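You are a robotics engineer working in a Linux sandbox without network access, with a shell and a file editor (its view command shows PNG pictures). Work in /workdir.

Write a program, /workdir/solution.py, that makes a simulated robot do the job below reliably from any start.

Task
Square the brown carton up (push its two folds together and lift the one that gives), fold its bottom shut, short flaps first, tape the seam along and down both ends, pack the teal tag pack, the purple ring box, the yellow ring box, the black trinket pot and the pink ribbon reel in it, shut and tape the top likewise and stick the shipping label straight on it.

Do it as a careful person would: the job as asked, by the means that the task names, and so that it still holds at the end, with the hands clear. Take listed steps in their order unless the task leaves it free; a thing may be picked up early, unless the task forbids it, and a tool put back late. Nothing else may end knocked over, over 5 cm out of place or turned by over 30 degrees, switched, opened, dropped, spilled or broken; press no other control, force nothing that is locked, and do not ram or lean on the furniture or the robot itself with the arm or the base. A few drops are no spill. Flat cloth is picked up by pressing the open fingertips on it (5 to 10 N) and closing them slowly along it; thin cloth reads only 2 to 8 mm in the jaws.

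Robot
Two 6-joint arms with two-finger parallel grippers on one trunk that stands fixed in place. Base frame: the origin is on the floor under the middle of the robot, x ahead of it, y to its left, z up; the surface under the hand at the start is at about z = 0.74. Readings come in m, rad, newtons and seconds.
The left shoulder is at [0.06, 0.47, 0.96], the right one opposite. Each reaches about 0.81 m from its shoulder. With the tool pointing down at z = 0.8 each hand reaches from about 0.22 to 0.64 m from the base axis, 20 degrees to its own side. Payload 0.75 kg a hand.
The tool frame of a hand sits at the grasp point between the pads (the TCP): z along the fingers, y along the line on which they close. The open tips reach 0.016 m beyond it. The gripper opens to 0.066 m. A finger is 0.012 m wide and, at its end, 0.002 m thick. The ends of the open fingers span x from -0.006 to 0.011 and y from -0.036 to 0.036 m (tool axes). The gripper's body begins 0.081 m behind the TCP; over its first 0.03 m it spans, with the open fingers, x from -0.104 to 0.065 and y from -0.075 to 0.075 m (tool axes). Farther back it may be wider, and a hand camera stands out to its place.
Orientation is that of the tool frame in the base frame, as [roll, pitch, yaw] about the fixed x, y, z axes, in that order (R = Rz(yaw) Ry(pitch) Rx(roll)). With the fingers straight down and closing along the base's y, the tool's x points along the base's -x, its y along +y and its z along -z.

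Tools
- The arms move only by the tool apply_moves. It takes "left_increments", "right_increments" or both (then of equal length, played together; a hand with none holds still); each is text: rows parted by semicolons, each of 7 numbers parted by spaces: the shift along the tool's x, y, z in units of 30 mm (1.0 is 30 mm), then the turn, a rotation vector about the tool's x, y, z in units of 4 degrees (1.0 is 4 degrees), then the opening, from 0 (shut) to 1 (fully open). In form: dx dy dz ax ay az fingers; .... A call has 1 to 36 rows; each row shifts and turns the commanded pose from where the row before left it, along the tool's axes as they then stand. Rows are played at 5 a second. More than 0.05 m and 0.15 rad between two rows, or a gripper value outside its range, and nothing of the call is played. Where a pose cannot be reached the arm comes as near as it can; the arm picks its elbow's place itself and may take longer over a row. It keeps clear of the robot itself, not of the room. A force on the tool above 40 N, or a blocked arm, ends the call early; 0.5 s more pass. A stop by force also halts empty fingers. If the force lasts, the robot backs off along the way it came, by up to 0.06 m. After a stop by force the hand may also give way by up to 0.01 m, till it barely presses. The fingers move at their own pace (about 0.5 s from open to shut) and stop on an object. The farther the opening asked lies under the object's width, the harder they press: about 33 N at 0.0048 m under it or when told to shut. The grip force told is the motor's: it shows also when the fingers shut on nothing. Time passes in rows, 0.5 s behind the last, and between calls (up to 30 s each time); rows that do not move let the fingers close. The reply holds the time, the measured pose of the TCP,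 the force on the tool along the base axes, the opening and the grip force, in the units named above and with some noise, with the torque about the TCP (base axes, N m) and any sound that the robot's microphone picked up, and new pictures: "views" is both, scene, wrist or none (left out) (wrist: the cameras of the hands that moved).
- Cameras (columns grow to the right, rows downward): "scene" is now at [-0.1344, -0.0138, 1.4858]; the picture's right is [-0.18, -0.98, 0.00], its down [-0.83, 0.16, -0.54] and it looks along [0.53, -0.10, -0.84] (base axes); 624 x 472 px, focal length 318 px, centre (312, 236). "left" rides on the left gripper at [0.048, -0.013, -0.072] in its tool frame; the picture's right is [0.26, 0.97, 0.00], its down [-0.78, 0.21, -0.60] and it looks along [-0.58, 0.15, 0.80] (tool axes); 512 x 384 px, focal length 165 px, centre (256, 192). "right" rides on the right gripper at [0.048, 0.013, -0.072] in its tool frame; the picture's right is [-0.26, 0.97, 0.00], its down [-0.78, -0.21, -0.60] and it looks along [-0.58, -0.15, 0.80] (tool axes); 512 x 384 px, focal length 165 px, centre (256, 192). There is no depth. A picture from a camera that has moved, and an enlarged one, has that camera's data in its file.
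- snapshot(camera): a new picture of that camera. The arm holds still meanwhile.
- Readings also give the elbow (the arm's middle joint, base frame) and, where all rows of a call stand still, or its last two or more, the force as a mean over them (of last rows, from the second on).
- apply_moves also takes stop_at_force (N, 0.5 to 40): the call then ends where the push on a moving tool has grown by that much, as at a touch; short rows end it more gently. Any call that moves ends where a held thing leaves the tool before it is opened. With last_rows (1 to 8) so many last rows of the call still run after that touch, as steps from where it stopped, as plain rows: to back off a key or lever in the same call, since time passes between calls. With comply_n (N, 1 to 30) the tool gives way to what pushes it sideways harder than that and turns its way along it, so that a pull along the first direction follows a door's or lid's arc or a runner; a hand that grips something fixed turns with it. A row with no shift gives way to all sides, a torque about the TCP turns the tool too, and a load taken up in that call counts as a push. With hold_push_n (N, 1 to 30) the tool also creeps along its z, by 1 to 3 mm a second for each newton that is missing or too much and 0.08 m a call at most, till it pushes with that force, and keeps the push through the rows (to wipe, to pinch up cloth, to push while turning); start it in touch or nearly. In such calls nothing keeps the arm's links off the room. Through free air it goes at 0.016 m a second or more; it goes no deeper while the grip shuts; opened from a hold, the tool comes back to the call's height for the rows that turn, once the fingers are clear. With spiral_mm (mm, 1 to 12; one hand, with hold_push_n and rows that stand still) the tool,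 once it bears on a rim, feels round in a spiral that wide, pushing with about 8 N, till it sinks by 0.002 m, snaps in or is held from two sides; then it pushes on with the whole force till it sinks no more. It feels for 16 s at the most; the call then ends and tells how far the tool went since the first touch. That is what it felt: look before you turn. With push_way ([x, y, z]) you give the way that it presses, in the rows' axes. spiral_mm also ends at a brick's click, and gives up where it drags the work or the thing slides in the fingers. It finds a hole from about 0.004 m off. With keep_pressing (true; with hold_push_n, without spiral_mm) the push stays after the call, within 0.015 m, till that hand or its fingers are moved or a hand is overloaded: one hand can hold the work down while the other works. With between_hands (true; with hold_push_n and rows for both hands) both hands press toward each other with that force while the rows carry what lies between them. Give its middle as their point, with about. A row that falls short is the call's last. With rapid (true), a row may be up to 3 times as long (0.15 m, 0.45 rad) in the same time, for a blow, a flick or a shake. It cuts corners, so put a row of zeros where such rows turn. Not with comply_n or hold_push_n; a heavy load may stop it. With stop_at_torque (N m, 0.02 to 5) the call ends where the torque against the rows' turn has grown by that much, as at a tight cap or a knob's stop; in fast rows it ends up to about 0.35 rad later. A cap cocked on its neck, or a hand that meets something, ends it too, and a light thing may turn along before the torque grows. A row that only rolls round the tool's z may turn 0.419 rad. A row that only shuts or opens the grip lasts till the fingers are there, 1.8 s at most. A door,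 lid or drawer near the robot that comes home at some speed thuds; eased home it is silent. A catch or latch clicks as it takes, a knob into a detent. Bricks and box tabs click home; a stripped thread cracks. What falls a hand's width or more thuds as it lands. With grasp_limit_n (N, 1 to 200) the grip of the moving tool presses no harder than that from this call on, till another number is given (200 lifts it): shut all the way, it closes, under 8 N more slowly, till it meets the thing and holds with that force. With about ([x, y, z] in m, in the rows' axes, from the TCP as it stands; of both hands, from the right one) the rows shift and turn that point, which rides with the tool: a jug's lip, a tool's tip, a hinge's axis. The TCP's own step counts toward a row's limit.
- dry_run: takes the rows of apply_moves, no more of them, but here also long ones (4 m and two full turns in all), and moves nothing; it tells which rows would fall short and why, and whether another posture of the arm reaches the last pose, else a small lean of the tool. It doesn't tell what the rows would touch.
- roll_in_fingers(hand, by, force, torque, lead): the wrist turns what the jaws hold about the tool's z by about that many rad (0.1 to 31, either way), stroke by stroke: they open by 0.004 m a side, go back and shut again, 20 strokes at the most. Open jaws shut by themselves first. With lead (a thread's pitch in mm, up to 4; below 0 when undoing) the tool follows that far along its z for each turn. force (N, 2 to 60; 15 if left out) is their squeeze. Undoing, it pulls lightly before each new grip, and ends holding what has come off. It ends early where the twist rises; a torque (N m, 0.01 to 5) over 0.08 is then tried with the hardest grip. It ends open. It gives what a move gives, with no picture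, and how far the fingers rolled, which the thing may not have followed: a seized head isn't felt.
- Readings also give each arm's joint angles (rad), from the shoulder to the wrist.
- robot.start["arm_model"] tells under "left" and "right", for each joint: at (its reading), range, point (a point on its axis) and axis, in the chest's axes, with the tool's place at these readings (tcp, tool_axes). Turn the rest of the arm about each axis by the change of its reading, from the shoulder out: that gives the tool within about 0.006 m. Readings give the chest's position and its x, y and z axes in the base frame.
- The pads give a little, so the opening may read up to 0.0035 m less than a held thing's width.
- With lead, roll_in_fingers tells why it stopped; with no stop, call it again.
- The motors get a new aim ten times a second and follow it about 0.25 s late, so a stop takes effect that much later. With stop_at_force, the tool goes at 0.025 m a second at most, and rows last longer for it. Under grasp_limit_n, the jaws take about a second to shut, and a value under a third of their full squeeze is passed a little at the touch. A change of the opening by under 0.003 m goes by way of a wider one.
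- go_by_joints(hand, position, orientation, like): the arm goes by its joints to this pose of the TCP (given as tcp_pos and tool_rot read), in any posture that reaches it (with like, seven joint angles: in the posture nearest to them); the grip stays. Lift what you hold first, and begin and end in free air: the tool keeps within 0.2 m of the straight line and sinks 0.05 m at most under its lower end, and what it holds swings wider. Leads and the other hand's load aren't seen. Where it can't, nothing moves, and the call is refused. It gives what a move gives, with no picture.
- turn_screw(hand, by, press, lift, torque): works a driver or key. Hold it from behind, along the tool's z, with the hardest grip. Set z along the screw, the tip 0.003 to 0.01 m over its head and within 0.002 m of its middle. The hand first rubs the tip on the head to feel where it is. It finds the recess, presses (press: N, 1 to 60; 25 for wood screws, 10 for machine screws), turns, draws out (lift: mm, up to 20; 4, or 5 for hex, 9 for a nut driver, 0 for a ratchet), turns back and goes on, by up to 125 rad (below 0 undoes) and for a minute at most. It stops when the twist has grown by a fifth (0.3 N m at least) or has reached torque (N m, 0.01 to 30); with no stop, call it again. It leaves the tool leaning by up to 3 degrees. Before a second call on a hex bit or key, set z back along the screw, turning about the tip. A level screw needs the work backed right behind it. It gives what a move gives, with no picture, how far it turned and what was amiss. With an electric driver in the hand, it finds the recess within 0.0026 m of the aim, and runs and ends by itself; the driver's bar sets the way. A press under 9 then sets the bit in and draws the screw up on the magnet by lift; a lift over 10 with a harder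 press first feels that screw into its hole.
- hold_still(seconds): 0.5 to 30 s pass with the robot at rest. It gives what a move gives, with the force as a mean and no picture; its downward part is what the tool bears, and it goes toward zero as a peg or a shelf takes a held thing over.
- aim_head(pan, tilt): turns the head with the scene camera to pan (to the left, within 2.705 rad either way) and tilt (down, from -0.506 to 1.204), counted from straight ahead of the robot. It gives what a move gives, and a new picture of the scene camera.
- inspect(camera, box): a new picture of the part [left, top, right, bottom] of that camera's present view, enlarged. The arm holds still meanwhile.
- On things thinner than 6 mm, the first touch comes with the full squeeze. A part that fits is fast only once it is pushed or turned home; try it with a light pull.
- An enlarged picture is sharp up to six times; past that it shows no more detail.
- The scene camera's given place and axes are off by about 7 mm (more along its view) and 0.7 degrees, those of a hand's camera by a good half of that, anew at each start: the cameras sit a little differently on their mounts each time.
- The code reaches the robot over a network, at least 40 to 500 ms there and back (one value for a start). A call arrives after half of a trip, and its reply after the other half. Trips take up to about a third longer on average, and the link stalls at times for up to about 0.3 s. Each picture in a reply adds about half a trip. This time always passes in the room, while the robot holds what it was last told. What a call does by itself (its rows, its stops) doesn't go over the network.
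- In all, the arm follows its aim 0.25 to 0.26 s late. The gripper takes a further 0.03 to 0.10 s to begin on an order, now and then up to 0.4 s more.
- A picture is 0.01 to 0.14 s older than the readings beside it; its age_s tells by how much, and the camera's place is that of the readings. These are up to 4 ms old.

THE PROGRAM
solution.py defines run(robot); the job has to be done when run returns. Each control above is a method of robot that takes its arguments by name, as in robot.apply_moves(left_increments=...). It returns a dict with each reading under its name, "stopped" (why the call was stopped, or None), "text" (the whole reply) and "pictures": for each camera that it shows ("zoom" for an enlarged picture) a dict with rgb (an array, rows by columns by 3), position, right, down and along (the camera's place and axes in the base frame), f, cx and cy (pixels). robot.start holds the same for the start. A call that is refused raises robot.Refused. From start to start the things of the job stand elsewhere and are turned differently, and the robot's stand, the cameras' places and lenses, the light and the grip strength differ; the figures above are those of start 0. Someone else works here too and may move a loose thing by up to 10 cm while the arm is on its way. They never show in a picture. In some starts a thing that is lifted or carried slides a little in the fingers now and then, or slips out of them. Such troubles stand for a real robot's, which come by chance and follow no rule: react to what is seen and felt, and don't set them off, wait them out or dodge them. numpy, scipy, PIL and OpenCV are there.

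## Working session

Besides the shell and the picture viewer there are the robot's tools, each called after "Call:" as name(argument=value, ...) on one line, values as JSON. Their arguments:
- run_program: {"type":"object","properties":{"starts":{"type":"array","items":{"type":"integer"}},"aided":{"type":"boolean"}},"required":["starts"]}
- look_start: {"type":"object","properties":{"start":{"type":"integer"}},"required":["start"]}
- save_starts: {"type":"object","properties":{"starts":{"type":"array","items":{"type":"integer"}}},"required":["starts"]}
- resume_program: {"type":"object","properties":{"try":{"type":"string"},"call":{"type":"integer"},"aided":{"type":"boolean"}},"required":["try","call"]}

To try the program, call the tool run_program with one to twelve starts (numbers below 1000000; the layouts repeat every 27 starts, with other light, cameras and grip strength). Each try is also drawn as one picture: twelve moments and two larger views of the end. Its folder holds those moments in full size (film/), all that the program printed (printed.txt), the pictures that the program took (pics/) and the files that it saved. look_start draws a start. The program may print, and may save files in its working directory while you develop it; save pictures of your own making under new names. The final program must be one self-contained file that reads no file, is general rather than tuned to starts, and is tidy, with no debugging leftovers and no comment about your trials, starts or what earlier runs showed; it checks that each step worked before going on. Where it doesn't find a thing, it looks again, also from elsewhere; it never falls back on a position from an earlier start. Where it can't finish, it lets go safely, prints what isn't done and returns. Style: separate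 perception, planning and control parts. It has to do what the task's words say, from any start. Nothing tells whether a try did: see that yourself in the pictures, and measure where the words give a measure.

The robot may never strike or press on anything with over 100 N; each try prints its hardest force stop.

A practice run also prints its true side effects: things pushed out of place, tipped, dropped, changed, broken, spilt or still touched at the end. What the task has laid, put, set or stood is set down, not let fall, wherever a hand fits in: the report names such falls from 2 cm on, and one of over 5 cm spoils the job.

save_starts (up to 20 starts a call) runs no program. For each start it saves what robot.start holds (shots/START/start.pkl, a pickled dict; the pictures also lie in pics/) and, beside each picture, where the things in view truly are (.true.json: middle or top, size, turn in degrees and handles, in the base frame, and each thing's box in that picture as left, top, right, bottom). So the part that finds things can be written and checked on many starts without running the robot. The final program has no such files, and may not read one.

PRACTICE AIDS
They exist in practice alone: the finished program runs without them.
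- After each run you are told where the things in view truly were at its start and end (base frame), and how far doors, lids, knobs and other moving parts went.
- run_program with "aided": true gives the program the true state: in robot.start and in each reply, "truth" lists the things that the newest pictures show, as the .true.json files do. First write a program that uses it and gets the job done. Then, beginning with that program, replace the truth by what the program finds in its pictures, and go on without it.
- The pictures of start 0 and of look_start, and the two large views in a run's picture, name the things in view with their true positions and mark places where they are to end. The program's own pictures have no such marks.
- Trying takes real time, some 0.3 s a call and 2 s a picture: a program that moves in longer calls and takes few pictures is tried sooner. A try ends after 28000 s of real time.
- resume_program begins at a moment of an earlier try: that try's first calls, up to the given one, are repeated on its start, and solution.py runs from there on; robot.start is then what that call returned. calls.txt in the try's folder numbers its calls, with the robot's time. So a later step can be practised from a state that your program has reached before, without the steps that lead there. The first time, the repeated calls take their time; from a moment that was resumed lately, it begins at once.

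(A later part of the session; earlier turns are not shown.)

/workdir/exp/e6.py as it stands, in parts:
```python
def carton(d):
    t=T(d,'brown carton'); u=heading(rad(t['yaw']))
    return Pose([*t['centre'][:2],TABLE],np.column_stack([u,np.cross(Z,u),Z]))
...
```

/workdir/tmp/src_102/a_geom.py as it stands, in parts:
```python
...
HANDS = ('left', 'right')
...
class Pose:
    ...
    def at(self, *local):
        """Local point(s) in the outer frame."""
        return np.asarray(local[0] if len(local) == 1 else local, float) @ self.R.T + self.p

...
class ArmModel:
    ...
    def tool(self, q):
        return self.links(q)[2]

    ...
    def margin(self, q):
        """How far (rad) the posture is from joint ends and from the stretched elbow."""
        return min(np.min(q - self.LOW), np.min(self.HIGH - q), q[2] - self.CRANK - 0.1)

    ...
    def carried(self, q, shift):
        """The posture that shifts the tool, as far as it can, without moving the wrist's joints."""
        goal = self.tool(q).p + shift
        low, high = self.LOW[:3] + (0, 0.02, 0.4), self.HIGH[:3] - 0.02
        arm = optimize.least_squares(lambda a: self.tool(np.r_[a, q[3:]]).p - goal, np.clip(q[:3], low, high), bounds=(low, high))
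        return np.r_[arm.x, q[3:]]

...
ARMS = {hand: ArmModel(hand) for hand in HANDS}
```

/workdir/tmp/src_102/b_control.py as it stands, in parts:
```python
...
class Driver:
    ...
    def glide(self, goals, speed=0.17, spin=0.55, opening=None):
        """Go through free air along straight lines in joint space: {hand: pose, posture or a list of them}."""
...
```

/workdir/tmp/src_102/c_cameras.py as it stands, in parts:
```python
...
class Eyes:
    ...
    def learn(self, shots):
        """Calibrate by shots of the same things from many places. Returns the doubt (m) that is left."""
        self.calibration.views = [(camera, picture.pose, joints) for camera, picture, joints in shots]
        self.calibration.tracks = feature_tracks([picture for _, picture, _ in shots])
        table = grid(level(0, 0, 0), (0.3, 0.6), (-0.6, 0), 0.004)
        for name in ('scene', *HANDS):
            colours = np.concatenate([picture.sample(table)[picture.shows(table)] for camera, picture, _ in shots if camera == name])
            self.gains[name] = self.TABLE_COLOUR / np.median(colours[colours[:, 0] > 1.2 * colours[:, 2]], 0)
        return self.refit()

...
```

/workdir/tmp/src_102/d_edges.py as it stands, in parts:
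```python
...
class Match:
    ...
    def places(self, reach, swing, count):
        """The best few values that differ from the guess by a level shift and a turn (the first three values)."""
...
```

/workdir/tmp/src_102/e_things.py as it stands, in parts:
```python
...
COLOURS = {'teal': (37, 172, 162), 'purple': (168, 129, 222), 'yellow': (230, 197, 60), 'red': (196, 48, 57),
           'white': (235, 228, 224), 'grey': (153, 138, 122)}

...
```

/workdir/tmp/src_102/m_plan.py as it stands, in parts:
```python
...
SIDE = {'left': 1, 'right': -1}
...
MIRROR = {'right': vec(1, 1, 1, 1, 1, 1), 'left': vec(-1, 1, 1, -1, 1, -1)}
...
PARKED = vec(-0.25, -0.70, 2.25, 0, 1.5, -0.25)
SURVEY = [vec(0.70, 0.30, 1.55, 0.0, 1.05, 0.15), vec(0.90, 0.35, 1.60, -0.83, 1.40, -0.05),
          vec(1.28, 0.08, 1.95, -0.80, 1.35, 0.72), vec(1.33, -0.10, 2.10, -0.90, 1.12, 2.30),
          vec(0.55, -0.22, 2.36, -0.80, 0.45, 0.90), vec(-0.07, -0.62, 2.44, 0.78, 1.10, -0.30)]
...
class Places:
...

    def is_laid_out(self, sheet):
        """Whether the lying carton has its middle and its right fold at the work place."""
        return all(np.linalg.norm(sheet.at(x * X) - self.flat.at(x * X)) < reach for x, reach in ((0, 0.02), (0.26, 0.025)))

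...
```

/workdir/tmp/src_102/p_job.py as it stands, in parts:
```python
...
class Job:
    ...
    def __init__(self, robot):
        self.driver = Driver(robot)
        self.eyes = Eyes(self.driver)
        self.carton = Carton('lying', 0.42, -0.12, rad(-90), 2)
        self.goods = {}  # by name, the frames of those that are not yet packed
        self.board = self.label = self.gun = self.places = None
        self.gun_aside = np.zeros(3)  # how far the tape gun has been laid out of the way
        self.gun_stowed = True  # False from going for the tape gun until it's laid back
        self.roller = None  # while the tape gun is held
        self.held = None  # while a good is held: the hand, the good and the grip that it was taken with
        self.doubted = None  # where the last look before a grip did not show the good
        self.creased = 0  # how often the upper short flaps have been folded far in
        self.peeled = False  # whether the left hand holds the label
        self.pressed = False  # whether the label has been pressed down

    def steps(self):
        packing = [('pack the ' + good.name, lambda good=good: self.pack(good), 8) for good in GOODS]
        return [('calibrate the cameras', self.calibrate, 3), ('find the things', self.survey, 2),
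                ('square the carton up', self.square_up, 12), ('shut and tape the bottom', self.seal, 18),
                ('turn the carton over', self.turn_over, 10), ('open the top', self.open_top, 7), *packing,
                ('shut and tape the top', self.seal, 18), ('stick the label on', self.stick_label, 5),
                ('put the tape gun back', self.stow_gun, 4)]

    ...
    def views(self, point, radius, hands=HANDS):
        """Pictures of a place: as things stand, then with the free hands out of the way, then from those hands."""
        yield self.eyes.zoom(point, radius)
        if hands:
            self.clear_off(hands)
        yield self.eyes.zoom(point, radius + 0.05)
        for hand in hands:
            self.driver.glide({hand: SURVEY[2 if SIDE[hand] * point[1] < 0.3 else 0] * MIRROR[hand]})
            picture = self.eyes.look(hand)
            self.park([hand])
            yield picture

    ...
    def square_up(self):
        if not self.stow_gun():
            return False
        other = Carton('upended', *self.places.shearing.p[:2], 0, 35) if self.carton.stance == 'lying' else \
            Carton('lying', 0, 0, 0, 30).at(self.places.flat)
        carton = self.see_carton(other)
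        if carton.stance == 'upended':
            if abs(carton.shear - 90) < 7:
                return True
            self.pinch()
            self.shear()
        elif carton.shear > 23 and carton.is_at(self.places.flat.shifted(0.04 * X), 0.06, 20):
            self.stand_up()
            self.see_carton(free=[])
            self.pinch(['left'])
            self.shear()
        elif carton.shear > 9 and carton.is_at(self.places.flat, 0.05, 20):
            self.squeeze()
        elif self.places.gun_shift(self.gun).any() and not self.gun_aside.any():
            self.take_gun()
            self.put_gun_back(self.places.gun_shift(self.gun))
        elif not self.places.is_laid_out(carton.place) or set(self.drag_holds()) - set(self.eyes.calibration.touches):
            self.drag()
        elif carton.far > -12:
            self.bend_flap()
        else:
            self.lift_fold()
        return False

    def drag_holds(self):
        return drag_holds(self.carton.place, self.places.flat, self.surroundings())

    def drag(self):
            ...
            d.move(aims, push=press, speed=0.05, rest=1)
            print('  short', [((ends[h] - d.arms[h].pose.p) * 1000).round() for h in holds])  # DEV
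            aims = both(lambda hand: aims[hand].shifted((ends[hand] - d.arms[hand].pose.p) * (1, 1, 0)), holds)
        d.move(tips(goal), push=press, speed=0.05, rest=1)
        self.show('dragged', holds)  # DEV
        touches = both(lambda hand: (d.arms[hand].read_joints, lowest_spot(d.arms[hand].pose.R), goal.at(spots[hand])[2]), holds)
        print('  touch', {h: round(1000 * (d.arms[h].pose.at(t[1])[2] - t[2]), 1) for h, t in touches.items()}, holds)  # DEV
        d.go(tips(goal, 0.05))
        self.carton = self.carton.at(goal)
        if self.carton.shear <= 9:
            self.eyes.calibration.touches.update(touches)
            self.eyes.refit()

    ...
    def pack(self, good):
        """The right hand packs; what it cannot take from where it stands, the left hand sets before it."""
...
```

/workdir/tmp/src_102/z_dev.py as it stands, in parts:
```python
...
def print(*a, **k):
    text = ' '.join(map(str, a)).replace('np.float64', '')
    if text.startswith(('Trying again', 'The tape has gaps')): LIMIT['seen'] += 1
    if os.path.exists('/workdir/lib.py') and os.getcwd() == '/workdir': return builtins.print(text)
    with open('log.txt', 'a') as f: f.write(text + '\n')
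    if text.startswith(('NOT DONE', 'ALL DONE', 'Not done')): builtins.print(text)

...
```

```bash
cd /workdir && sed -n '/^TIP/,/^def hand_outline/p' src/m_plan.py; sed -n '/^def tape_share/,/^COLOURS/p' src/e_things.py; grep -n "gun_aside\|gun_stowed\|take_gun\|self.gun\b" src/z_dev.py tmp/rep.py; sed -n '/^def begin/,$p' src/z_dev.py; ./py <<'EOF'
for q in SURVEY:
    for h in HANDS:
        t=ARMS[h].tool(q*MIRROR[h]); c=ARMS[h].carried(q*MIRROR[h],0.15*Z); print(h,t.p.round(3),t.R[:,2].round(2),ARMS[h].tool(c).p.round(3),ARMS[h].tool(c).R[:,2].round(2),round(ARMS[h].margin(c),2))
print(ARMS['right'].tool(PARKED*MIRROR['right']).p)
EOF
```

```text
TIP = 0.016  # from the TCP to the finger tips
MIRROR = {'right': vec(1, 1, 1, 1, 1, 1), 'left': vec(-1, 1, 1, -1, 1, -1)}
BASE_PLATE = Figure.block(vec(-0.3, -1, 0.5), vec(0.178, 1, 0.833))
PARKED = vec(-0.25, -0.70, 2.25, 0, 1.5, -0.25)
SURVEY = [vec(0.70, 0.30, 1.55, 0.0, 1.05, 0.15), vec(0.90, 0.35, 1.60, -0.83, 1.40, -0.05),
          vec(1.28, 0.08, 1.95, -0.80, 1.35, 0.72), vec(1.33, -0.10, 2.10, -0.90, 1.12, 2.30),
          vec(0.55, -0.22, 2.36, -0.80, 0.45, 0.90), vec(-0.07, -0.62, 2.44, 0.78, 1.10, -0.30)]


def leaning(lean, toward, roll):
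    """Tool axes with the fingers leaning from straight down toward a bearing; unrolled, they close in that plane."""
    way = heading(rad(toward))
    fingers = way * sin(lean) - Z * cos(lean)
    return tool_axes(fingers, turn(fingers, rad(roll)) @ (way * cos(lean) + Z * sin(lean)))


def tip_at(point, axes, x=0.0025, y=0.0):
    """The tool pose that puts the spot (x, y) of the finger tips at the point."""
    return Pose(point - axes @ vec(x, y, TIP), axes)


def lowest_at(point, axes, opening=SHUT):
    """The tool pose that puts the lowest edge of the finger tips at the point."""
    return Pose(point - axes @ lowest_spot(axes, opening), axes)


def lowest_spot(axes, opening=SHUT):
    corners = np.array([(x, side * (opening / 2 + 0.002), TIP) for x in (-0.006, 0.008) for side in (-1, 1)])
    heights = corners @ axes[2]
    return corners[heights < heights.min() + 0.001].mean(0)


def hand_outline(opening):
def tape_share(picture, mouth, name):
    """How much of a face's middle line is under tape, which is less blue than the card beside it."""
    face, span = TAPED_FACES[name]
    rgb = cv2.blur(picture.sample(grid(mouth @ face, span, (-0.06, 0.061), 0.002)).astype(np.float32), (3, 1)) + 5
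    blue, aside = np.log(rgb[..., 2] / rgb[..., 0]), np.abs(np.arange(-30, 31)) * 0.002
    taped = blue < np.median(blue[aside > 0.042]) - 0.15
    note_tape(picture, name, rgb, blue, aside, taped)  # DEV
    return np.mean(taped[(aside > 0.003) & (aside < 0.011)].mean(0) > 0.7)


COLOURS = {'teal': (37, 172, 162), 'purple': (168, 129, 222), 'yellow': (230, 197, 60), 'red': (196, 48, 57),
def begin(robot):
    c = Counting(robot)
    if RESUME is None: JOB[:] = [Job(c)]; return JOB[0]
    st = pickle.loads(base64.b64decode(RESUME)); c.start = st['reading']; c.note(st['reading'])
    job = Job(c); restore(job, st); JOB[:] = [job]; return job
def carry_on(job, last=99, troubles=2):
    LIMIT['troubles'] = troubles if not os.path.exists('/workdir/lib.py') or os.getcwd() != '/workdir' else 99
    try: carry_on_(job, last)
    except Halt: print('NOT DONE: halted in step', DEV['step']); job.mark('end')
def carry_on_(job, last):
    steps = job.steps()
    while DEV['step'] < min(last + 1, len(steps)):
        name, step, rounds = steps[DEV['step']]
        if not job.persist(step, rounds): print('NOT DONE', name); break
        DEV['step'] += 1
    else: print('ALL DONE')
    job.mark('end')
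    if DEV['step'] == len(steps): job.withdraw()
def show(self, tag, hands=HANDS):
    d = self.driver
    print('  [%s]' % tag, ' | '.join('%s e%s F%s w%.1f' % (h[0], ((d.arms[h].pose.p - d.arms[h].aim.p) * 1000).round(0), d.arms[h].force.round(0), d.arms[h].width * 1000) for h in hands), angs())
def told(self, c, q):
    err = ''
    for n, k in (('brown carton', 0), ('brown carton back wall', 1)):
        if T(n):
            s = 1 - 2 * k; p = c.walls.at(s * HALF_WIDTH * heading(rad(c.shear)) + s * CARD / 2 * Y)
            err = 'err %s' % ((p - T(n)['centre']) * 1000).round(0); break
    print('  SEE %s %.3f %.3f %.0f sh%.0f fl %s q%.2f |' % (c.stance + 'T' * c.taped, c.x, c.y, deg(c.yaw), c.shear, np.round(c.values[4:]).astype(int), q), err, angs())
def told_roll(self, gun, force, seen):
    d = self.driver; M = Pose(gun.p, turn(Z, bearing(gun.R[:, 2]) + math.pi / 2)); G = d.right.pose @ seen; g = truegun(G); h = seen.inv()
    mm = lambda v: (np.asarray(v) * 1000).round().astype(int)
    lean = lambda F: deg(math.atan2(*(M.R.T @ F.R[:, 0])[[0, 2]] * (1, -1)))
    print('   roll %s l%.0f f%s e%s' % (mm(JOB[0].carton.mouth.local(gun.p))[::2], lean(gun), (M.R.T @ force)[::2].round(1), mm(M.local(G.p))), g and 'true%s l%.0f' % (mm(M.local(g.p)), lean(g)),
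          'give%s trim%s a%.0f q%.2f w%.1f' % (mm(M.R.T @ d.right.pose.R @ self.give), mm(self.trim), deg(math.atan2(-h.R[2, 2], h.R[0, 2])), self.quality, d.right.width * 1000), d.heard[7:])
def note_tape(picture, name, rgb, blue, aside, taped):
    if not DEV['pics']: return
    keep(picture, 't%04d' % DEV['n']); cv2.imwrite('t%04d_%s.png' % (DEV['n'], name[:4].strip()), cv2.resize(rgb.clip(0, 255).astype(np.uint8), None, fx=3, fy=3)[..., ::-1])
    row = taped.mean(1) > 0.5
    print('  tape', name, (blue[aside < 0.011].mean(0) - np.median(blue[aside > 0.042]))[::8 if name == 'seam' else 3].round(2), 'across', np.flatnonzero(row)[[0, -1]] * 2 - 60 if row.any() else None)
def snap(self, tag):
    if not DEV['pics']: return
    self.show(tag)
    for cam in HANDS: keep(self.eyes.look(cam), 'l%04d_%s' % (DEV['n'], cam))
    keep(self.eyes.zoom(self.carton.mouth.p, 0.13), 'l%04d_scene' % DEV['n']); print('  ', T('shipping label'), 'L', self.driver.left.pose.p)
    pickle.dump(plain({h: a.pose for h, a in self.driver.arms.items()}), open('l%04d.pkl' % DEV['n'], 'wb'))
Job.snap = snap
Job.fetching = lambda self, poses: None
Job.mark, Job.show, Job.told, Roller.told_roll = mark, show, told, told_roll
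JOB = []
def note(m, text='', quiet=False):
    if DEV['pics']:
        DEV['k'] += 1; cv2.imwrite('v%04d_%d.jpg' % (DEV['n'], DEV['k']), overlay(m, text=text)[..., ::-1])
        if not quiet: keep(m.picture, 'p%04d' % DEV['n'])
def note_thing(t, F, q, s):
    o = T(t.name) or T('red ' + t.name); c = F.at(GUN_LYING.at(-0.142, 0.051, 0)) if t is GUN else F.p
    print('  %s %s %.0f q%.2f c%.2f' % (t.name.split()[0], F.p.round(3), deg(F.yaw), q, s), 'err %s' % ((c - o['centre'])[:2] * 1000).round() if o else '')
def keep(pic, name):
    pickle.dump((cv2.imencode('.png', pic.rgb)[1], pic.pose.p, pic.pose.R, pic.f, pic.centre, pic.gains, pic.arms), open('%s.pic' % name, 'wb')); return pic
def loadpic(path):
    rgb, p, R, *rest = pickle.load(open(path, 'rb')); return Picture(rgb if rgb.ndim == 3 else cv2.imdecode(rgb, 1), Pose(p, R), *rest)
def truegun(guess):
    """true gun frame (origin roller centre) from truth"""
    t = T('red tape gun')
    if t is None: return None
    c = np.array(t['centre']); h = np.array(t['handles'][0])
    def res(w):
        R = Rotation.from_rotvec(w).as_matrix() @ guess.R
        return [*((R @ vec(-0.093, -0.018, 0) - (h - c)) / 0.0005), (deg(math.acos(np.clip(R[2, 2], -1, 1))) - t['tilt']) / 0.3,
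                deg(wrap(bearing(R[:, 0]) - rad(t['yaw']))) * math.hypot(R[0, 0], R[1, 0]) / 0.3, *(w * 2)]
    s = optimize.least_squares(res, np.zeros(3) + 1e-3)
    R = Rotation.from_rotvec(s.x).as_matrix() @ guess.R
    return Pose(c - R @ vec(-0.142, 0.051, 0), R)
def chk(hand, poses, q=None):
    A = ARMS[hand]; out = []
    for P in poses:
        q = A.solve(P, q)
        out.append(None if q is None else (np.degrees(q).round(0), round(A.margin(q), 2)))
    return out
def overlay(m, name=None, text=''):
    im = m.picture.rgb.copy()
    un = ~m.edges.known[0]; im[un] = im[un] * vec(.7, .7, 1)
    pts, tg, w = m.view(m.values); px = m.picture.pixels(pts)
    for p, k in zip(px, w):
        if k > 0 and abs(p).max() < 5000: cv2.circle(im, (int(p[0]), int(p[1])), 1, (0, 255, 0), -1)
    cv2.putText(im, '%.2f %.0f %s' % (m.quality, m.score, text), (5, im.shape[0] - 8), 0, 0.7, (255, 255, 255), 2)
    if name: cv2.imwrite(name, im[..., ::-1])
    return im
import builtins, os
def print(*a, **k):
    text = ' '.join(map(str, a)).replace('np.float64', '')
    if text.startswith(('Trying again', 'The tape has gaps')): LIMIT['seen'] += 1
    if os.path.exists('/workdir/lib.py') and os.getcwd() == '/workdir': return builtins.print(text)
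    with open('log.txt', 'a') as f: f.write(text + '\n')
    if text.startswith(('NOT DONE', 'ALL DONE', 'Not done')): builtins.print(text)

def trace(*names, rows=4):
    """log the truth every few rows of the contact moves in these Job methods"""
    def wrap_method(name):
        f = getattr(Job, name)
        def g(self, *a, **k):
            d = self.driver; play, call = d.play, d.call
            def play2(paths, free=(), **o):
                if free: return play(paths, free, **o)
                def call2(n, **kk):
                    r = call(n, **kk); c = T('brown carton') or T('brown carton back wall') or {}
                    self.show('%s #%d' % (name[:6], DEV['n']), list(paths)); print('       ', c.get('centre'), c.get('yaw'), c.get('tilt')); return r
                d.MAX_ROWS, d.call = rows, call2
                try: return play(paths, free, **o)
                finally: del d.MAX_ROWS, d.call
            d.play = play2
            try: return f(self, *a, **k)
            finally: del d.play
        setattr(Job, name, g)
    for name in names: wrap_method(name)
left [0.429 0.16  0.952] [ 0.18 -0.15 -0.97] [0.429 0.16  1.102] [ 0.41 -0.35 -0.84] 1.05
right [ 0.429 -0.16   0.952] [ 0.18  0.15 -0.97] [ 0.429 -0.16   1.102] [ 0.41  0.35 -0.84] 1.05
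left [0.435 0.231 0.974] [ 0.51  0.52 -0.68] [0.435 0.231 1.124] [ 0.68  0.31 -0.66] 0.7
right [ 0.435 -0.231  0.974] [ 0.51 -0.52 -0.68] [ 0.435 -0.231  1.124] [ 0.68 -0.31 -0.66] 0.7
left [0.289 0.193 0.98 ] [ 0.64  0.3  -0.71] [0.289 0.193 1.13 ] [ 0.73 -0.01 -0.68] 0.75
right [ 0.289 -0.193  0.98 ] [ 0.64 -0.3  -0.71] [ 0.289 -0.193  1.13 ] [ 0.73  0.01 -0.68] 0.75
left [0.277 0.178 1.002] [ 0.72  0.01 -0.69] [0.277 0.178 1.152] [ 0.79 -0.26 -0.56] 0.6
right [ 0.277 -0.178  1.002] [ 0.72 -0.01 -0.69] [ 0.277 -0.178  1.152] [ 0.79  0.26 -0.56] 0.6
left [0.403 0.333 0.956] [ 0.67 -0.05 -0.74] [0.403 0.333 1.106] [ 0.87 -0.17 -0.46] 0.73
right [ 0.403 -0.333  0.956] [ 0.67  0.05 -0.74] [ 0.403 -0.333  1.106] [ 0.87  0.17 -0.46] 0.73
left [0.29  0.361 1.02 ] [ 0.33 -0.61 -0.73] [0.29  0.361 1.17 ] [ 0.63 -0.58 -0.51] 0.81
right [ 0.29  -0.361  1.02 ] [ 0.33  0.61 -0.73] [ 0.29  -0.361  1.17 ] [ 0.63  0.58 -0.51] 0.81
[ 0.2253 -0.5122  1.0353]
```

Call:
save_starts(starts=[1000,1001,1002,1003,1004,1005,1006,1007,1008,1009,1010,1011,1012,1013,1014,1015,1016,1017,1018,1019])

```text
shots/1000: start.pkl, pics/000_scene.true.json, pics/000_right.true.json, pics/000_left.true.json
shots/1001: start.pkl, pics/000_scene.true.json, pics/000_right.true.json, pics/000_left.true.json
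shots/1002: start.pkl, pics/000_scene.true.json, pics/000_right.true.json, pics/000_left.true.json
shots/1003: start.pkl, pics/000_scene.true.json, pics/000_right.true.json, pics/000_left.true.json
shots/1004: start.pkl, pics/000_scene.true.json, pics/000_right.true.json, pics/000_left.true.json
shots/1005: start.pkl, pics/000_scene.true.json, pics/000_right.true.json, pics/000_left.true.json
shots/1006: start.pkl, pics/000_scene.true.json, pics/000_right.true.json, pics/000_left.true.json
shots/1007: start.pkl, pics/000_scene.true.json, pics/000_right.true.json, pics/000_left.true.json
shots/1008: start.pkl, pics/000_scene.true.json, pics/000_right.true.json, pics/000_left.true.json
shots/1009: start.pkl, pics/000_scene.true.json, pics/000_right.true.json, pics/000_left.true.json
shots/1010: start.pkl, pics/000_scene.true.json, pics/000_right.true.json, pics/000_left.true.json
shots/1011: start.pkl, pics/000_scene.true.json, pics/000_right.true.json, pics/000_left.true.json
shots/1012: start.pkl, pics/000_scene.true.json, pics/000_right.true.json, pics/000_left.true.json
shots/1013: start.pkl, pics/000_scene.true.json, pics/000_right.true.json, pics/000_left.true.json
shots/1014: start.pkl, pics/000_scene.true.json, pics/000_right.true.json, pics/000_left.true.json
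shots/1015: start.pkl, pics/000_scene.true.json, pics/000_right.true.json, pics/000_left.true.json
shots/1016: start.pkl, pics/000_scene.true.json, pics/000_right.true.json, pics/000_left.true.json
shots/1017: start.pkl, pics/000_scene.true.json, pics/000_right.true.json, pics/000_left.true.json
shots/1018: start.pkl, pics/000_scene.true.json, pics/000_right.true.json, pics/000_left.true.json
shots/1019: start.pkl, pics/000_scene.true.json, pics/000_right.true.json, pics/000_left.true.json
```

```bash
cd /workdir && for d in runs/099_* runs/100_* runs/102_*; do awk '{printf "%s ", substr($4,1,4)}' $d/calls.txt | grep -o "appl appl snap appl hold" | wc -l | tr '\n' ' '; done; echo; python3 - <<'EOF'
import sys; sys.path.insert(0,'tmp'); from ed import *
sub('C',"""            self.gains[name] = self.TABLE_COLOUR / np.median(colours[colours[:, 0] > 1.2 * colours[:, 2]], 0)
""","""            warmth = (colours[:, 0] + 20.0) / (colours[:, 2] + 20.0)
            self.gains[name] = self.TABLE_COLOUR / np.median(colours[warmth > 0.82 * np.percentile(warmth, 85)], 0)
""")
sub('E',"'white': (235, 228, 224)","'white': (248, 242, 240)")
sub('M','''    def is_laid_out(self, sheet):
''','''    def is_laid_out(self, sheet, slack):
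''')
sub('M',"< reach for x, reach in","< reach + slack for x, reach in")
sub('P',"""        self.creased = 0  # how often""","""        self.fumbled = {}  # by name, how often a grip on a good has failed
        self.drags = 0  # how often the flat carton has been dragged; one hand alone cannot turn it, so less is asked each time
        self.creased = 0  # how often""")
sub('P',"elif not self.places.is_laid_out(carton.place) or set(self.drag_holds()) - set(self.eyes.calibration.touches):",
"""elif (not self.places.is_laid_out(carton.place, 0.008 * max(0, self.drags - 1))
              or set(self.drag_holds()) - set(self.eyes.calibration.touches)):""")
sub('P',"""        self.carton = self.carton.at(goal)
        if self.carton.shear <= 9:""","""        self.carton, self.drags = self.carton.at(goal), self.drags + 1
        if self.carton.shear <= 9:""")
sub('P',"self.square_up, 12)","self.square_up, 16)")
sub('P',"self.pack(good), 8)","self.pack(good), 12)")
sub('P',"""            self.driver.glide({hand: SURVEY[2 if SIDE[hand] * point[1] < 0.3 else 0] * MIRROR[hand]})
""","""            self.driver.glide({hand: ARMS[hand].carried(SURVEY[2 if SIDE[hand] * point[1] < 0.3 else 0] * MIRROR[hand], 0.09 * Z)})
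""")
EOF
sed -n '/^class ArmModel/,$p' src/a_geom.py | grep -A9 -E "def (carried|reaches|start_for|chain|best_ease)"; sed -n '/^def plain/,/^def begin/p' src/z_dev.py
```

```text
0 0 0 0 0 0 0 0 0 0 0 0 1 0 0 0 0 0 0 0 0 0 0 0 0 0 1 0 0 0 0 0 0 0 0 0 
    def start_for(self, poses):
        """The posture at the first pose from which the others are best reached, or None."""
        return max(self.postures(poses[0]), key=lambda q: min(self.ease(q, poses), 0.2) + 0.01 * (q[4] > 0), default=None)

    def chain(self, poses):
        """Postures for the poses, with the wrist bent the same way in all."""
        postures = [self.start_for(poses)]
        for pose in poses[1:]:
            postures.append(self.solve(pose, postures[-1]))
        return postures

    def best_ease(self, poses):
        return max((self.ease(q, poses) for q in self.postures(poses[0])), default=-1.0)

    def reaches(self, poses):
        return self.best_ease(poses) > 0.1

    def carried(self, q, shift):
        """The posture that shifts the tool, as far as it can, without moving the wrist's joints."""
        goal = self.tool(q).p + shift
        low, high = self.LOW[:3] + (0, 0.02, 0.4), self.HIGH[:3] - 0.02
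        arm = optimize.least_squares(lambda a: self.tool(np.r_[a, q[3:]]).p - goal, np.clip(q[:3], low, high), bounds=(low, high))
        return np.r_[arm.x, q[3:]]

    def legs(self, q, goal):
        """The way to the goal, as (posture, whether the wrist straightens on the way to it). Only its bend changes then."""
        if abs(q[4] - goal[4]) < 0.1 or q[4] * goal[4] > 0 and abs(goal[4]) > min(self.STRAIGHT, abs(q[4])):
def plain(x):
    if isinstance(x, Picture): return ('OBJ', 'Picture', plain({**vars(x), 'rgb': np.zeros(x.rgb.shape[:2] + (0,))}))
    if isinstance(x, (Pose, Carton, Places, Calibration, Roller)): return ('OBJ', type(x).__name__, plain(part(x, 'driver', 'eyes', 'arm')))
    if isinstance(x, dict): return {k: plain(v) for k, v in x.items()}
    if isinstance(x, (list, tuple)): return type(x)(plain(v) for v in x)
    return x
def unplain(x):
    if isinstance(x, tuple) and len(x) == 3 and isinstance(x[0], str) and x[0] == 'OBJ':
        o = object.__new__(globals()[x[1]]); vars(o).update({'taped': False} if x[1] == 'Carton' else {}); vars(o).update(unplain(x[2])); return o
    if isinstance(x, tuple) and len(x) == 3 and isinstance(x[0], str) and x[0] == 'Pose': return Pose(x[1], x[2])
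    if isinstance(x, dict): return {k: unplain(v) for k, v in x.items()}
    if isinstance(x, (list, tuple)): return type(x)(unplain(v) for v in x)
    return x
def part(o, *skip): return {k: v for k, v in vars(o).items() if k not in skip}
class Halt(Exception): pass
LIMIT = dict(troubles=99, seen=0)
def mark(self, tag=''):
    d = self.driver
    if not tag and LIMIT['seen'] >= LIMIT['troubles']: raise Halt()
    st = dict(dev=DEV, job=part(self, 'driver', 'eyes'), eyes=part(self.eyes, 'driver'), arms={h: part(a, 'model') for h, a in d.arms.items()},
              reading={k: v for k, v in d.reading.items() if k != 'pictures'})
    pickle.dump(plain(st), open('ck_%04d%s.pkl' % (DEV['n'], tag), 'wb'))
    print('== step %d call %d t %.0f %s' % (DEV['step'], DEV['n'], d.reading['time'], tag))
def restore(job, st):
    st = unplain(st); DEV.update(st['dev'])
    for k, v in st['job'].items(): setattr(job, k, v)
    if job.label is not None and job.label.p[2] < 0.8: job.label = job.label.shifted(FEEDER_HEIGHT * Z)
    vars(job.eyes).update(st['eyes']); job.driver.reading = st['reading']
    if job.roller: job.roller.driver, job.roller.eyes, job.roller.arm = job.driver, job.eyes, job.driver.right
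    for h, a in st['arms'].items(): vars(job.driver.arms[h]).update(a)
    return st
def begin(robot):
```

```bash
cd /workdir && wc -l src/*.py && diff -r tmp/src_102 src | head -150
```

```text
   242 src/a_geom.py
   234 src/b_control.py
   220 src/c_cameras.py
   206 src/d_edges.py
   315 src/e_things.py
   388 src/m_plan.py
    61 src/n_gun.py
   990 src/p_job.py
   171 src/z_dev.py
  2827 total
diff -r tmp/src_102/c_cameras.py src/c_cameras.py
210c210,211
<             self.gains[name] = self.TABLE_COLOUR / np.median(colours[colours[:, 0] > 1.2 * colours[:, 2]], 0)
---
>             warmth = (colours[:, 0] + 20.0) / (colours[:, 2] + 20.0)
>             self.gains[name] = self.TABLE_COLOUR / np.median(colours[warmth > 0.82 * np.percentile(warmth, 85)], 0)
diff -r tmp/src_102/e_things.py src/e_things.py
157c157
<            'white': (235, 228, 224), 'grey': (153, 138, 122)}
---
>            'white': (248, 242, 240), 'grey': (153, 138, 122)}
diff -r tmp/src_102/m_plan.py src/m_plan.py
73c73
<     def is_laid_out(self, sheet):
---
>     def is_laid_out(self, sheet, slack):
75c75
<         return all(np.linalg.norm(sheet.at(x * X) - self.flat.at(x * X)) < reach for x, reach in ((0, 0.02), (0.26, 0.025)))
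---
>         return all(np.linalg.norm(sheet.at(x * X) - self.flat.at(x * X)) < reach + slack for x, reach in ((0, 0.02), (0.26, 0.025)))
diff -r tmp/src_102/p_job.py src/p_job.py
22a23,24
>         self.fumbled = {}  # by name, how often a grip on a good has failed
>         self.drags = 0  # how often the flat carton has been dragged; one hand alone cannot turn it, so less is asked each time
28c30
<         packing = [('pack the ' + good.name, lambda good=good: self.pack(good), 8) for good in GOODS]
---
>         packing = [('pack the ' + good.name, lambda good=good: self.pack(good), 12) for good in GOODS]
30c32
<                 ('square the carton up', self.square_up, 12), ('shut and tape the bottom', self.seal, 18),
---
>                 ('square the carton up', self.square_up, 16), ('shut and tape the bottom', self.seal, 18),
91c93
<             self.driver.glide({hand: SURVEY[2 if SIDE[hand] * point[1] < 0.3 else 0] * MIRROR[hand]})
---
>             self.driver.glide({hand: ARMS[hand].carried(SURVEY[2 if SIDE[hand] * point[1] < 0.3 else 0] * MIRROR[hand], 0.09 * Z)})
180c182,183
<         elif not self.places.is_laid_out(carton.place) or set(self.drag_holds()) - set(self.eyes.calibration.touches):
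---
>         elif (not self.places.is_laid_out(carton.place, 0.008 * max(0, self.drags - 1))
>               or set(self.drag_holds()) - set(self.eyes.calibration.touches)):
224c227
<         self.carton = self.carton.at(goal)
---
>         self.carton, self.drags = self.carton.at(goal), self.drags + 1
```

```bash
cd /workdir && grep -n "def \|^class " src/p_job.py
```

```text
5:def both(pose, hands=HANDS):
9:class Job:
12:    def __init__(self, robot):
29:    def steps(self):
38:    def closing(self):
41:    def persist(self, step, rounds):
55:    def park(self, hands=HANDS):
58:    def clear_off(self, hands=HANDS):
60:        def way(hand):
69:    def withdraw(self):
86:    def views(self, point, radius, hands=HANDS):
98:    def see(self, thing, centre, reach, hands=HANDS):
106:    def floor(self, point):
110:    def see_carton(self, *others, free=HANDS):
128:    def confirm_carton(self):
135:    def calibrate(self):
147:    def survey(self):
161:    def square_up(self):
191:    def drag_holds(self):
194:    def drag(self):
205:        def tips(sheet, up=0.0):
232:    def slip_under_flap(self, sheet):
244:    def bend_flap(self):
263:    def lift_fold(self):
286:    def squeeze(self):
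291:        def push(hand, shear):
305:    def stand_up(self):
326:    def pinch(self, hands=HANDS):
331:        def way(hand, lean):
336:        def least_lean(hand):
347:        def closing(hand):
357:    def check_pinch(self, hands):
362:    def shape(self, *stages, up=0.004, **options):
367:    def shear(self):
375:    def splay(self, place, left=72, right=102):
386:    def set_down(self, place, up):
397:    def seal(self):
427:    def crease_short_flaps(self):
432:        def push(hand, angle, out=0.0, up=0.0):
447:    def fold(self):
454:        def close(hand, force):
492:    def wedge_short_flaps(self):
508:    def bear_down(self, pose):
513:    def take_gun(self):
537:    def put_gun_back(self, aside=0 * Z):
559:    def stow_gun(self):
578:    def fetch_gun(self, gun, home):
589:    def see_fallen_gun(self):
600:    def tape(self):
613:        def fly(spots):
617:        def lay(spots, force, boosts=(1, 1.15, 1.3)):
646:    def is_taped(self):
662:    def turn_over(self):
682:    def carry(self, goal, spot, pitch, lean, lift):
688:        def hands(frame, share, gap=0.0):
691:        def aloft(share):
712:    def open_top(self):
726:    def spread_short_flaps(self):
729:        def push(hand, angle, out=0.0, up=0.0):
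741:    def pack(self, good):
760:    def see_good(self, good):
768:    def others(self, good):
771:    def surroundings(self, but=None):
775:    def obstacles(self, good):
778:    def slide_good(self, good):
798:    def make_room(self, good):
808:    def move_good(self, good, spots):
827:    def take(self, hand, good, grip, then):
841:    def confirm_good(self, hand, good):
850:    def is_gripped(self):
854:    def check_grip(self):
858:    def let_go(self, frame, opening):
863:    def put_good_back(self):
878:    def put_in(self, good, grip, way):
899:    def stick_label(self):
920:    def take_label(self):
943:    def lay_label(self):
965:    def press_label(self, label):
981:def run(robot):
```

```bash
cd /workdir && sed -n 1,160p src/p_job.py
```

```text
# ======================================================================================
# The job
# ======================================================================================

def both(pose, hands=HANDS):
    return {hand: pose(hand) for hand in hands}


class Job:
    """Each step looks at the work and says whether it is done; if not, it takes the next action toward that."""

    def __init__(self, robot):
        self.driver = Driver(robot)
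        self.eyes = Eyes(self.driver)
        self.carton = Carton('lying', 0.42, -0.12, rad(-90), 2)
        self.goods = {}  # by name, the frames of those that are not yet packed
        self.board = self.label = self.gun = self.places = None
        self.gun_aside = np.zeros(3)  # how far the tape gun has been laid out of the way
        self.gun_stowed = True  # False from going for the tape gun until it's laid back
        self.roller = None  # while the tape gun is held
        self.held = None  # while a good is held: the hand, the good and the grip that it was taken with
        self.doubted = None  # where the last look before a grip did not show the good
        self.fumbled = {}  # by name, how often a grip on a good has failed
        self.drags = 0  # how often the flat carton has been dragged; one hand alone cannot turn it, so less is asked each time
        self.creased = 0  # how often the upper short flaps have been folded far in
        self.peeled = False  # whether the left hand holds the label
        self.pressed = False  # whether the label has been pressed down

    def steps(self):
        packing = [('pack the ' + good.name, lambda good=good: self.pack(good), 12) for good in GOODS]
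        return [('calibrate the cameras', self.calibrate, 3), ('find the things', self.survey, 2),
                ('square the carton up', self.square_up, 16), ('shut and tape the bottom', self.seal, 18),
                ('turn the carton over', self.turn_over, 10), ('open the top', self.open_top, 7), *packing,
                ('shut and tape the top', self.seal, 18), ('stick the label on', self.stick_label, 5),
                ('put the tape gun back', self.stow_gun, 4)]

    @property
    def closing(self):
        return self.places.closing[self.carton.stance]

    def persist(self, step, rounds):
        for _ in range(rounds):
            try:
                self.mark()  # DEV
                if step():
                    return True
            except Trouble as trouble:
                print('Trying again, as %s.' % trouble)
                if not self.withdraw():
                    break
        return False

    # ---- Getting out of the way, and looking ----

    def park(self, hands=HANDS):
        self.driver.glide(both(lambda hand: PARKED * MIRROR[hand], hands))

    def clear_off(self, hands=HANDS):
        """Draw the hands back along their fingers, lift them over the work and park them."""
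        def way(hand):
            arm = self.driver.arms[hand]
            if np.abs(arm.posture - PARKED * MIRROR[hand]).max() < 0.1:
                return [arm.posture]
            back = arm.model.carried(arm.posture, -0.05 * arm.aim.R[:, 2])
            return [back, arm.model.carried(back, max(0, 1.02 - arm.model.tool(back).p[2]) * Z), PARKED * MIRROR[hand]]

        self.driver.glide(both(way, hands))

    def withdraw(self):
        """Put back what is held, let go of the carton and park. Says whether that was done."""
        for _ in range(3):
            try:
                if self.roller:
                    self.put_gun_back()
                if self.held:
                    self.put_good_back()
                for hand, arm in self.driver.arms.items():
                    if arm.opening < 0.03 and not (hand == 'left' and self.peeled):
                        self.driver.grip(hand, min(OPEN, max(0.035, arm.width + 0.012)))
                self.clear_off()
                return True
            except Trouble as trouble:
                print('Withdrawing again, as %s.' % trouble)
        return False

    def views(self, point, radius, hands=HANDS):
        """Pictures of a place: as things stand, then with the free hands out of the way, then from those hands."""
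        yield self.eyes.zoom(point, radius)
        if hands:
            self.clear_off(hands)
        yield self.eyes.zoom(point, radius + 0.05)
        for hand in hands:
            self.driver.glide({hand: ARMS[hand].carried(SURVEY[2 if SIDE[hand] * point[1] < 0.3 else 0] * MIRROR[hand], 0.09 * Z)})
            picture = self.eyes.look(hand)
            self.park([hand])
            yield picture

    def see(self, thing, centre, reach, hands=HANDS):
        floor = self.floor if isinstance(thing, Good) else lambda point: centre[2]
        for picture in self.views(centre + thing.height * Z, reach + 0.06, hands):
            frame, quality = thing.find(picture, centre, reach, floor)
            if quality > thing.sure_fit:
                return frame
        raise Trouble('the %s is not to be seen' % thing.name)

    def floor(self, point):
        on_board = self.board is None or np.all(np.abs(self.board.local(point)[:2]) < BOARD_HALF[:2])
        return TABLE + BOARD_HEIGHT * on_board

    def see_carton(self, *others, free=HANDS):
        """Look for the carton as it is expected, then farther around and also as the others."""
        expected = self.carton
        found, quality = find_carton(self.eyes.zoom(expected.mouth.p, 0.2), [expected], 0.03, rad(10))
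        if quality < 0.52 or not found.is_at(expected.place, 0.025, 12):
            for picture in self.views(expected.walls.p, 0.3, free):
                found, quality = find_carton(picture, [expected, *others], 0.16, rad(45))
                if quality > 0.4:
                    found, quality = max((found, quality), find_carton(self.eyes.zoom(found.mouth.p, 0.2), [found], 0.01, 0.05),
                                         key=lambda result: result[1])
                if quality > 0.45:
                    break
            else:
                raise Trouble('the carton is not to be seen')
        self.carton = found
        self.told(found, quality)  # DEV
        return found

    def confirm_carton(self):
        """With the hands about to touch the carton, make sure that it's still where it was seen."""
        now = carton_now(self.eyes.zoom(self.carton.mouth.p, 0.27), self.carton)
        if not now.is_at(self.carton.place, 0.012, 5):
            self.carton = now
            raise Trouble('the carton is no longer where it was seen')

    def calibrate(self):
        self.eyes.aim_head(-0.12, 0.88)
        shots = []
        for posture in SURVEY:
            self.driver.glide(both(lambda hand: posture * MIRROR[hand]))
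            self.driver.call('hold_still', seconds=0.5)
            shots += [self.eyes.raw(hand) for hand in HANDS]
        self.park()
        for point, radius in (((0.7, -0.1, 0.87), 0.17), ((0.47, 0.17, 0.77), 0.17), ((0.45, -0.3, 0.76), 0.22)):
            shots.append(self.eyes.raw('scene', self.eyes.box_around(vec(*point), radius)))
        return self.eyes.learn(shots) < 0.012

    def survey(self):
        self.goods = {good.name: self.see(good, vec(0.42, 0.16, TABLE), 0.18) for good in GOODS}
        middle = np.mean([frame.p for frame in self.goods.values()], 0)
        for picture in self.views(middle, 0.2):
            board, quality = fit_rigid(Edges(picture), BOARD, level(*middle[:2], 0), 0.05, math.pi / 2)
            if quality > 0.45:
                self.board, self.places = board, Places(board)
                self.label = self.see(LABEL, vec(0.62, 0.15, TABLE + FEEDER_HEIGHT), 0.16)
                self.gun = self.see(GUN, vec(0.5, -0.5, TABLE), 0.2)
                return True
        raise Trouble('the board is not to be seen')

    # ---- Squaring the carton up ----
```

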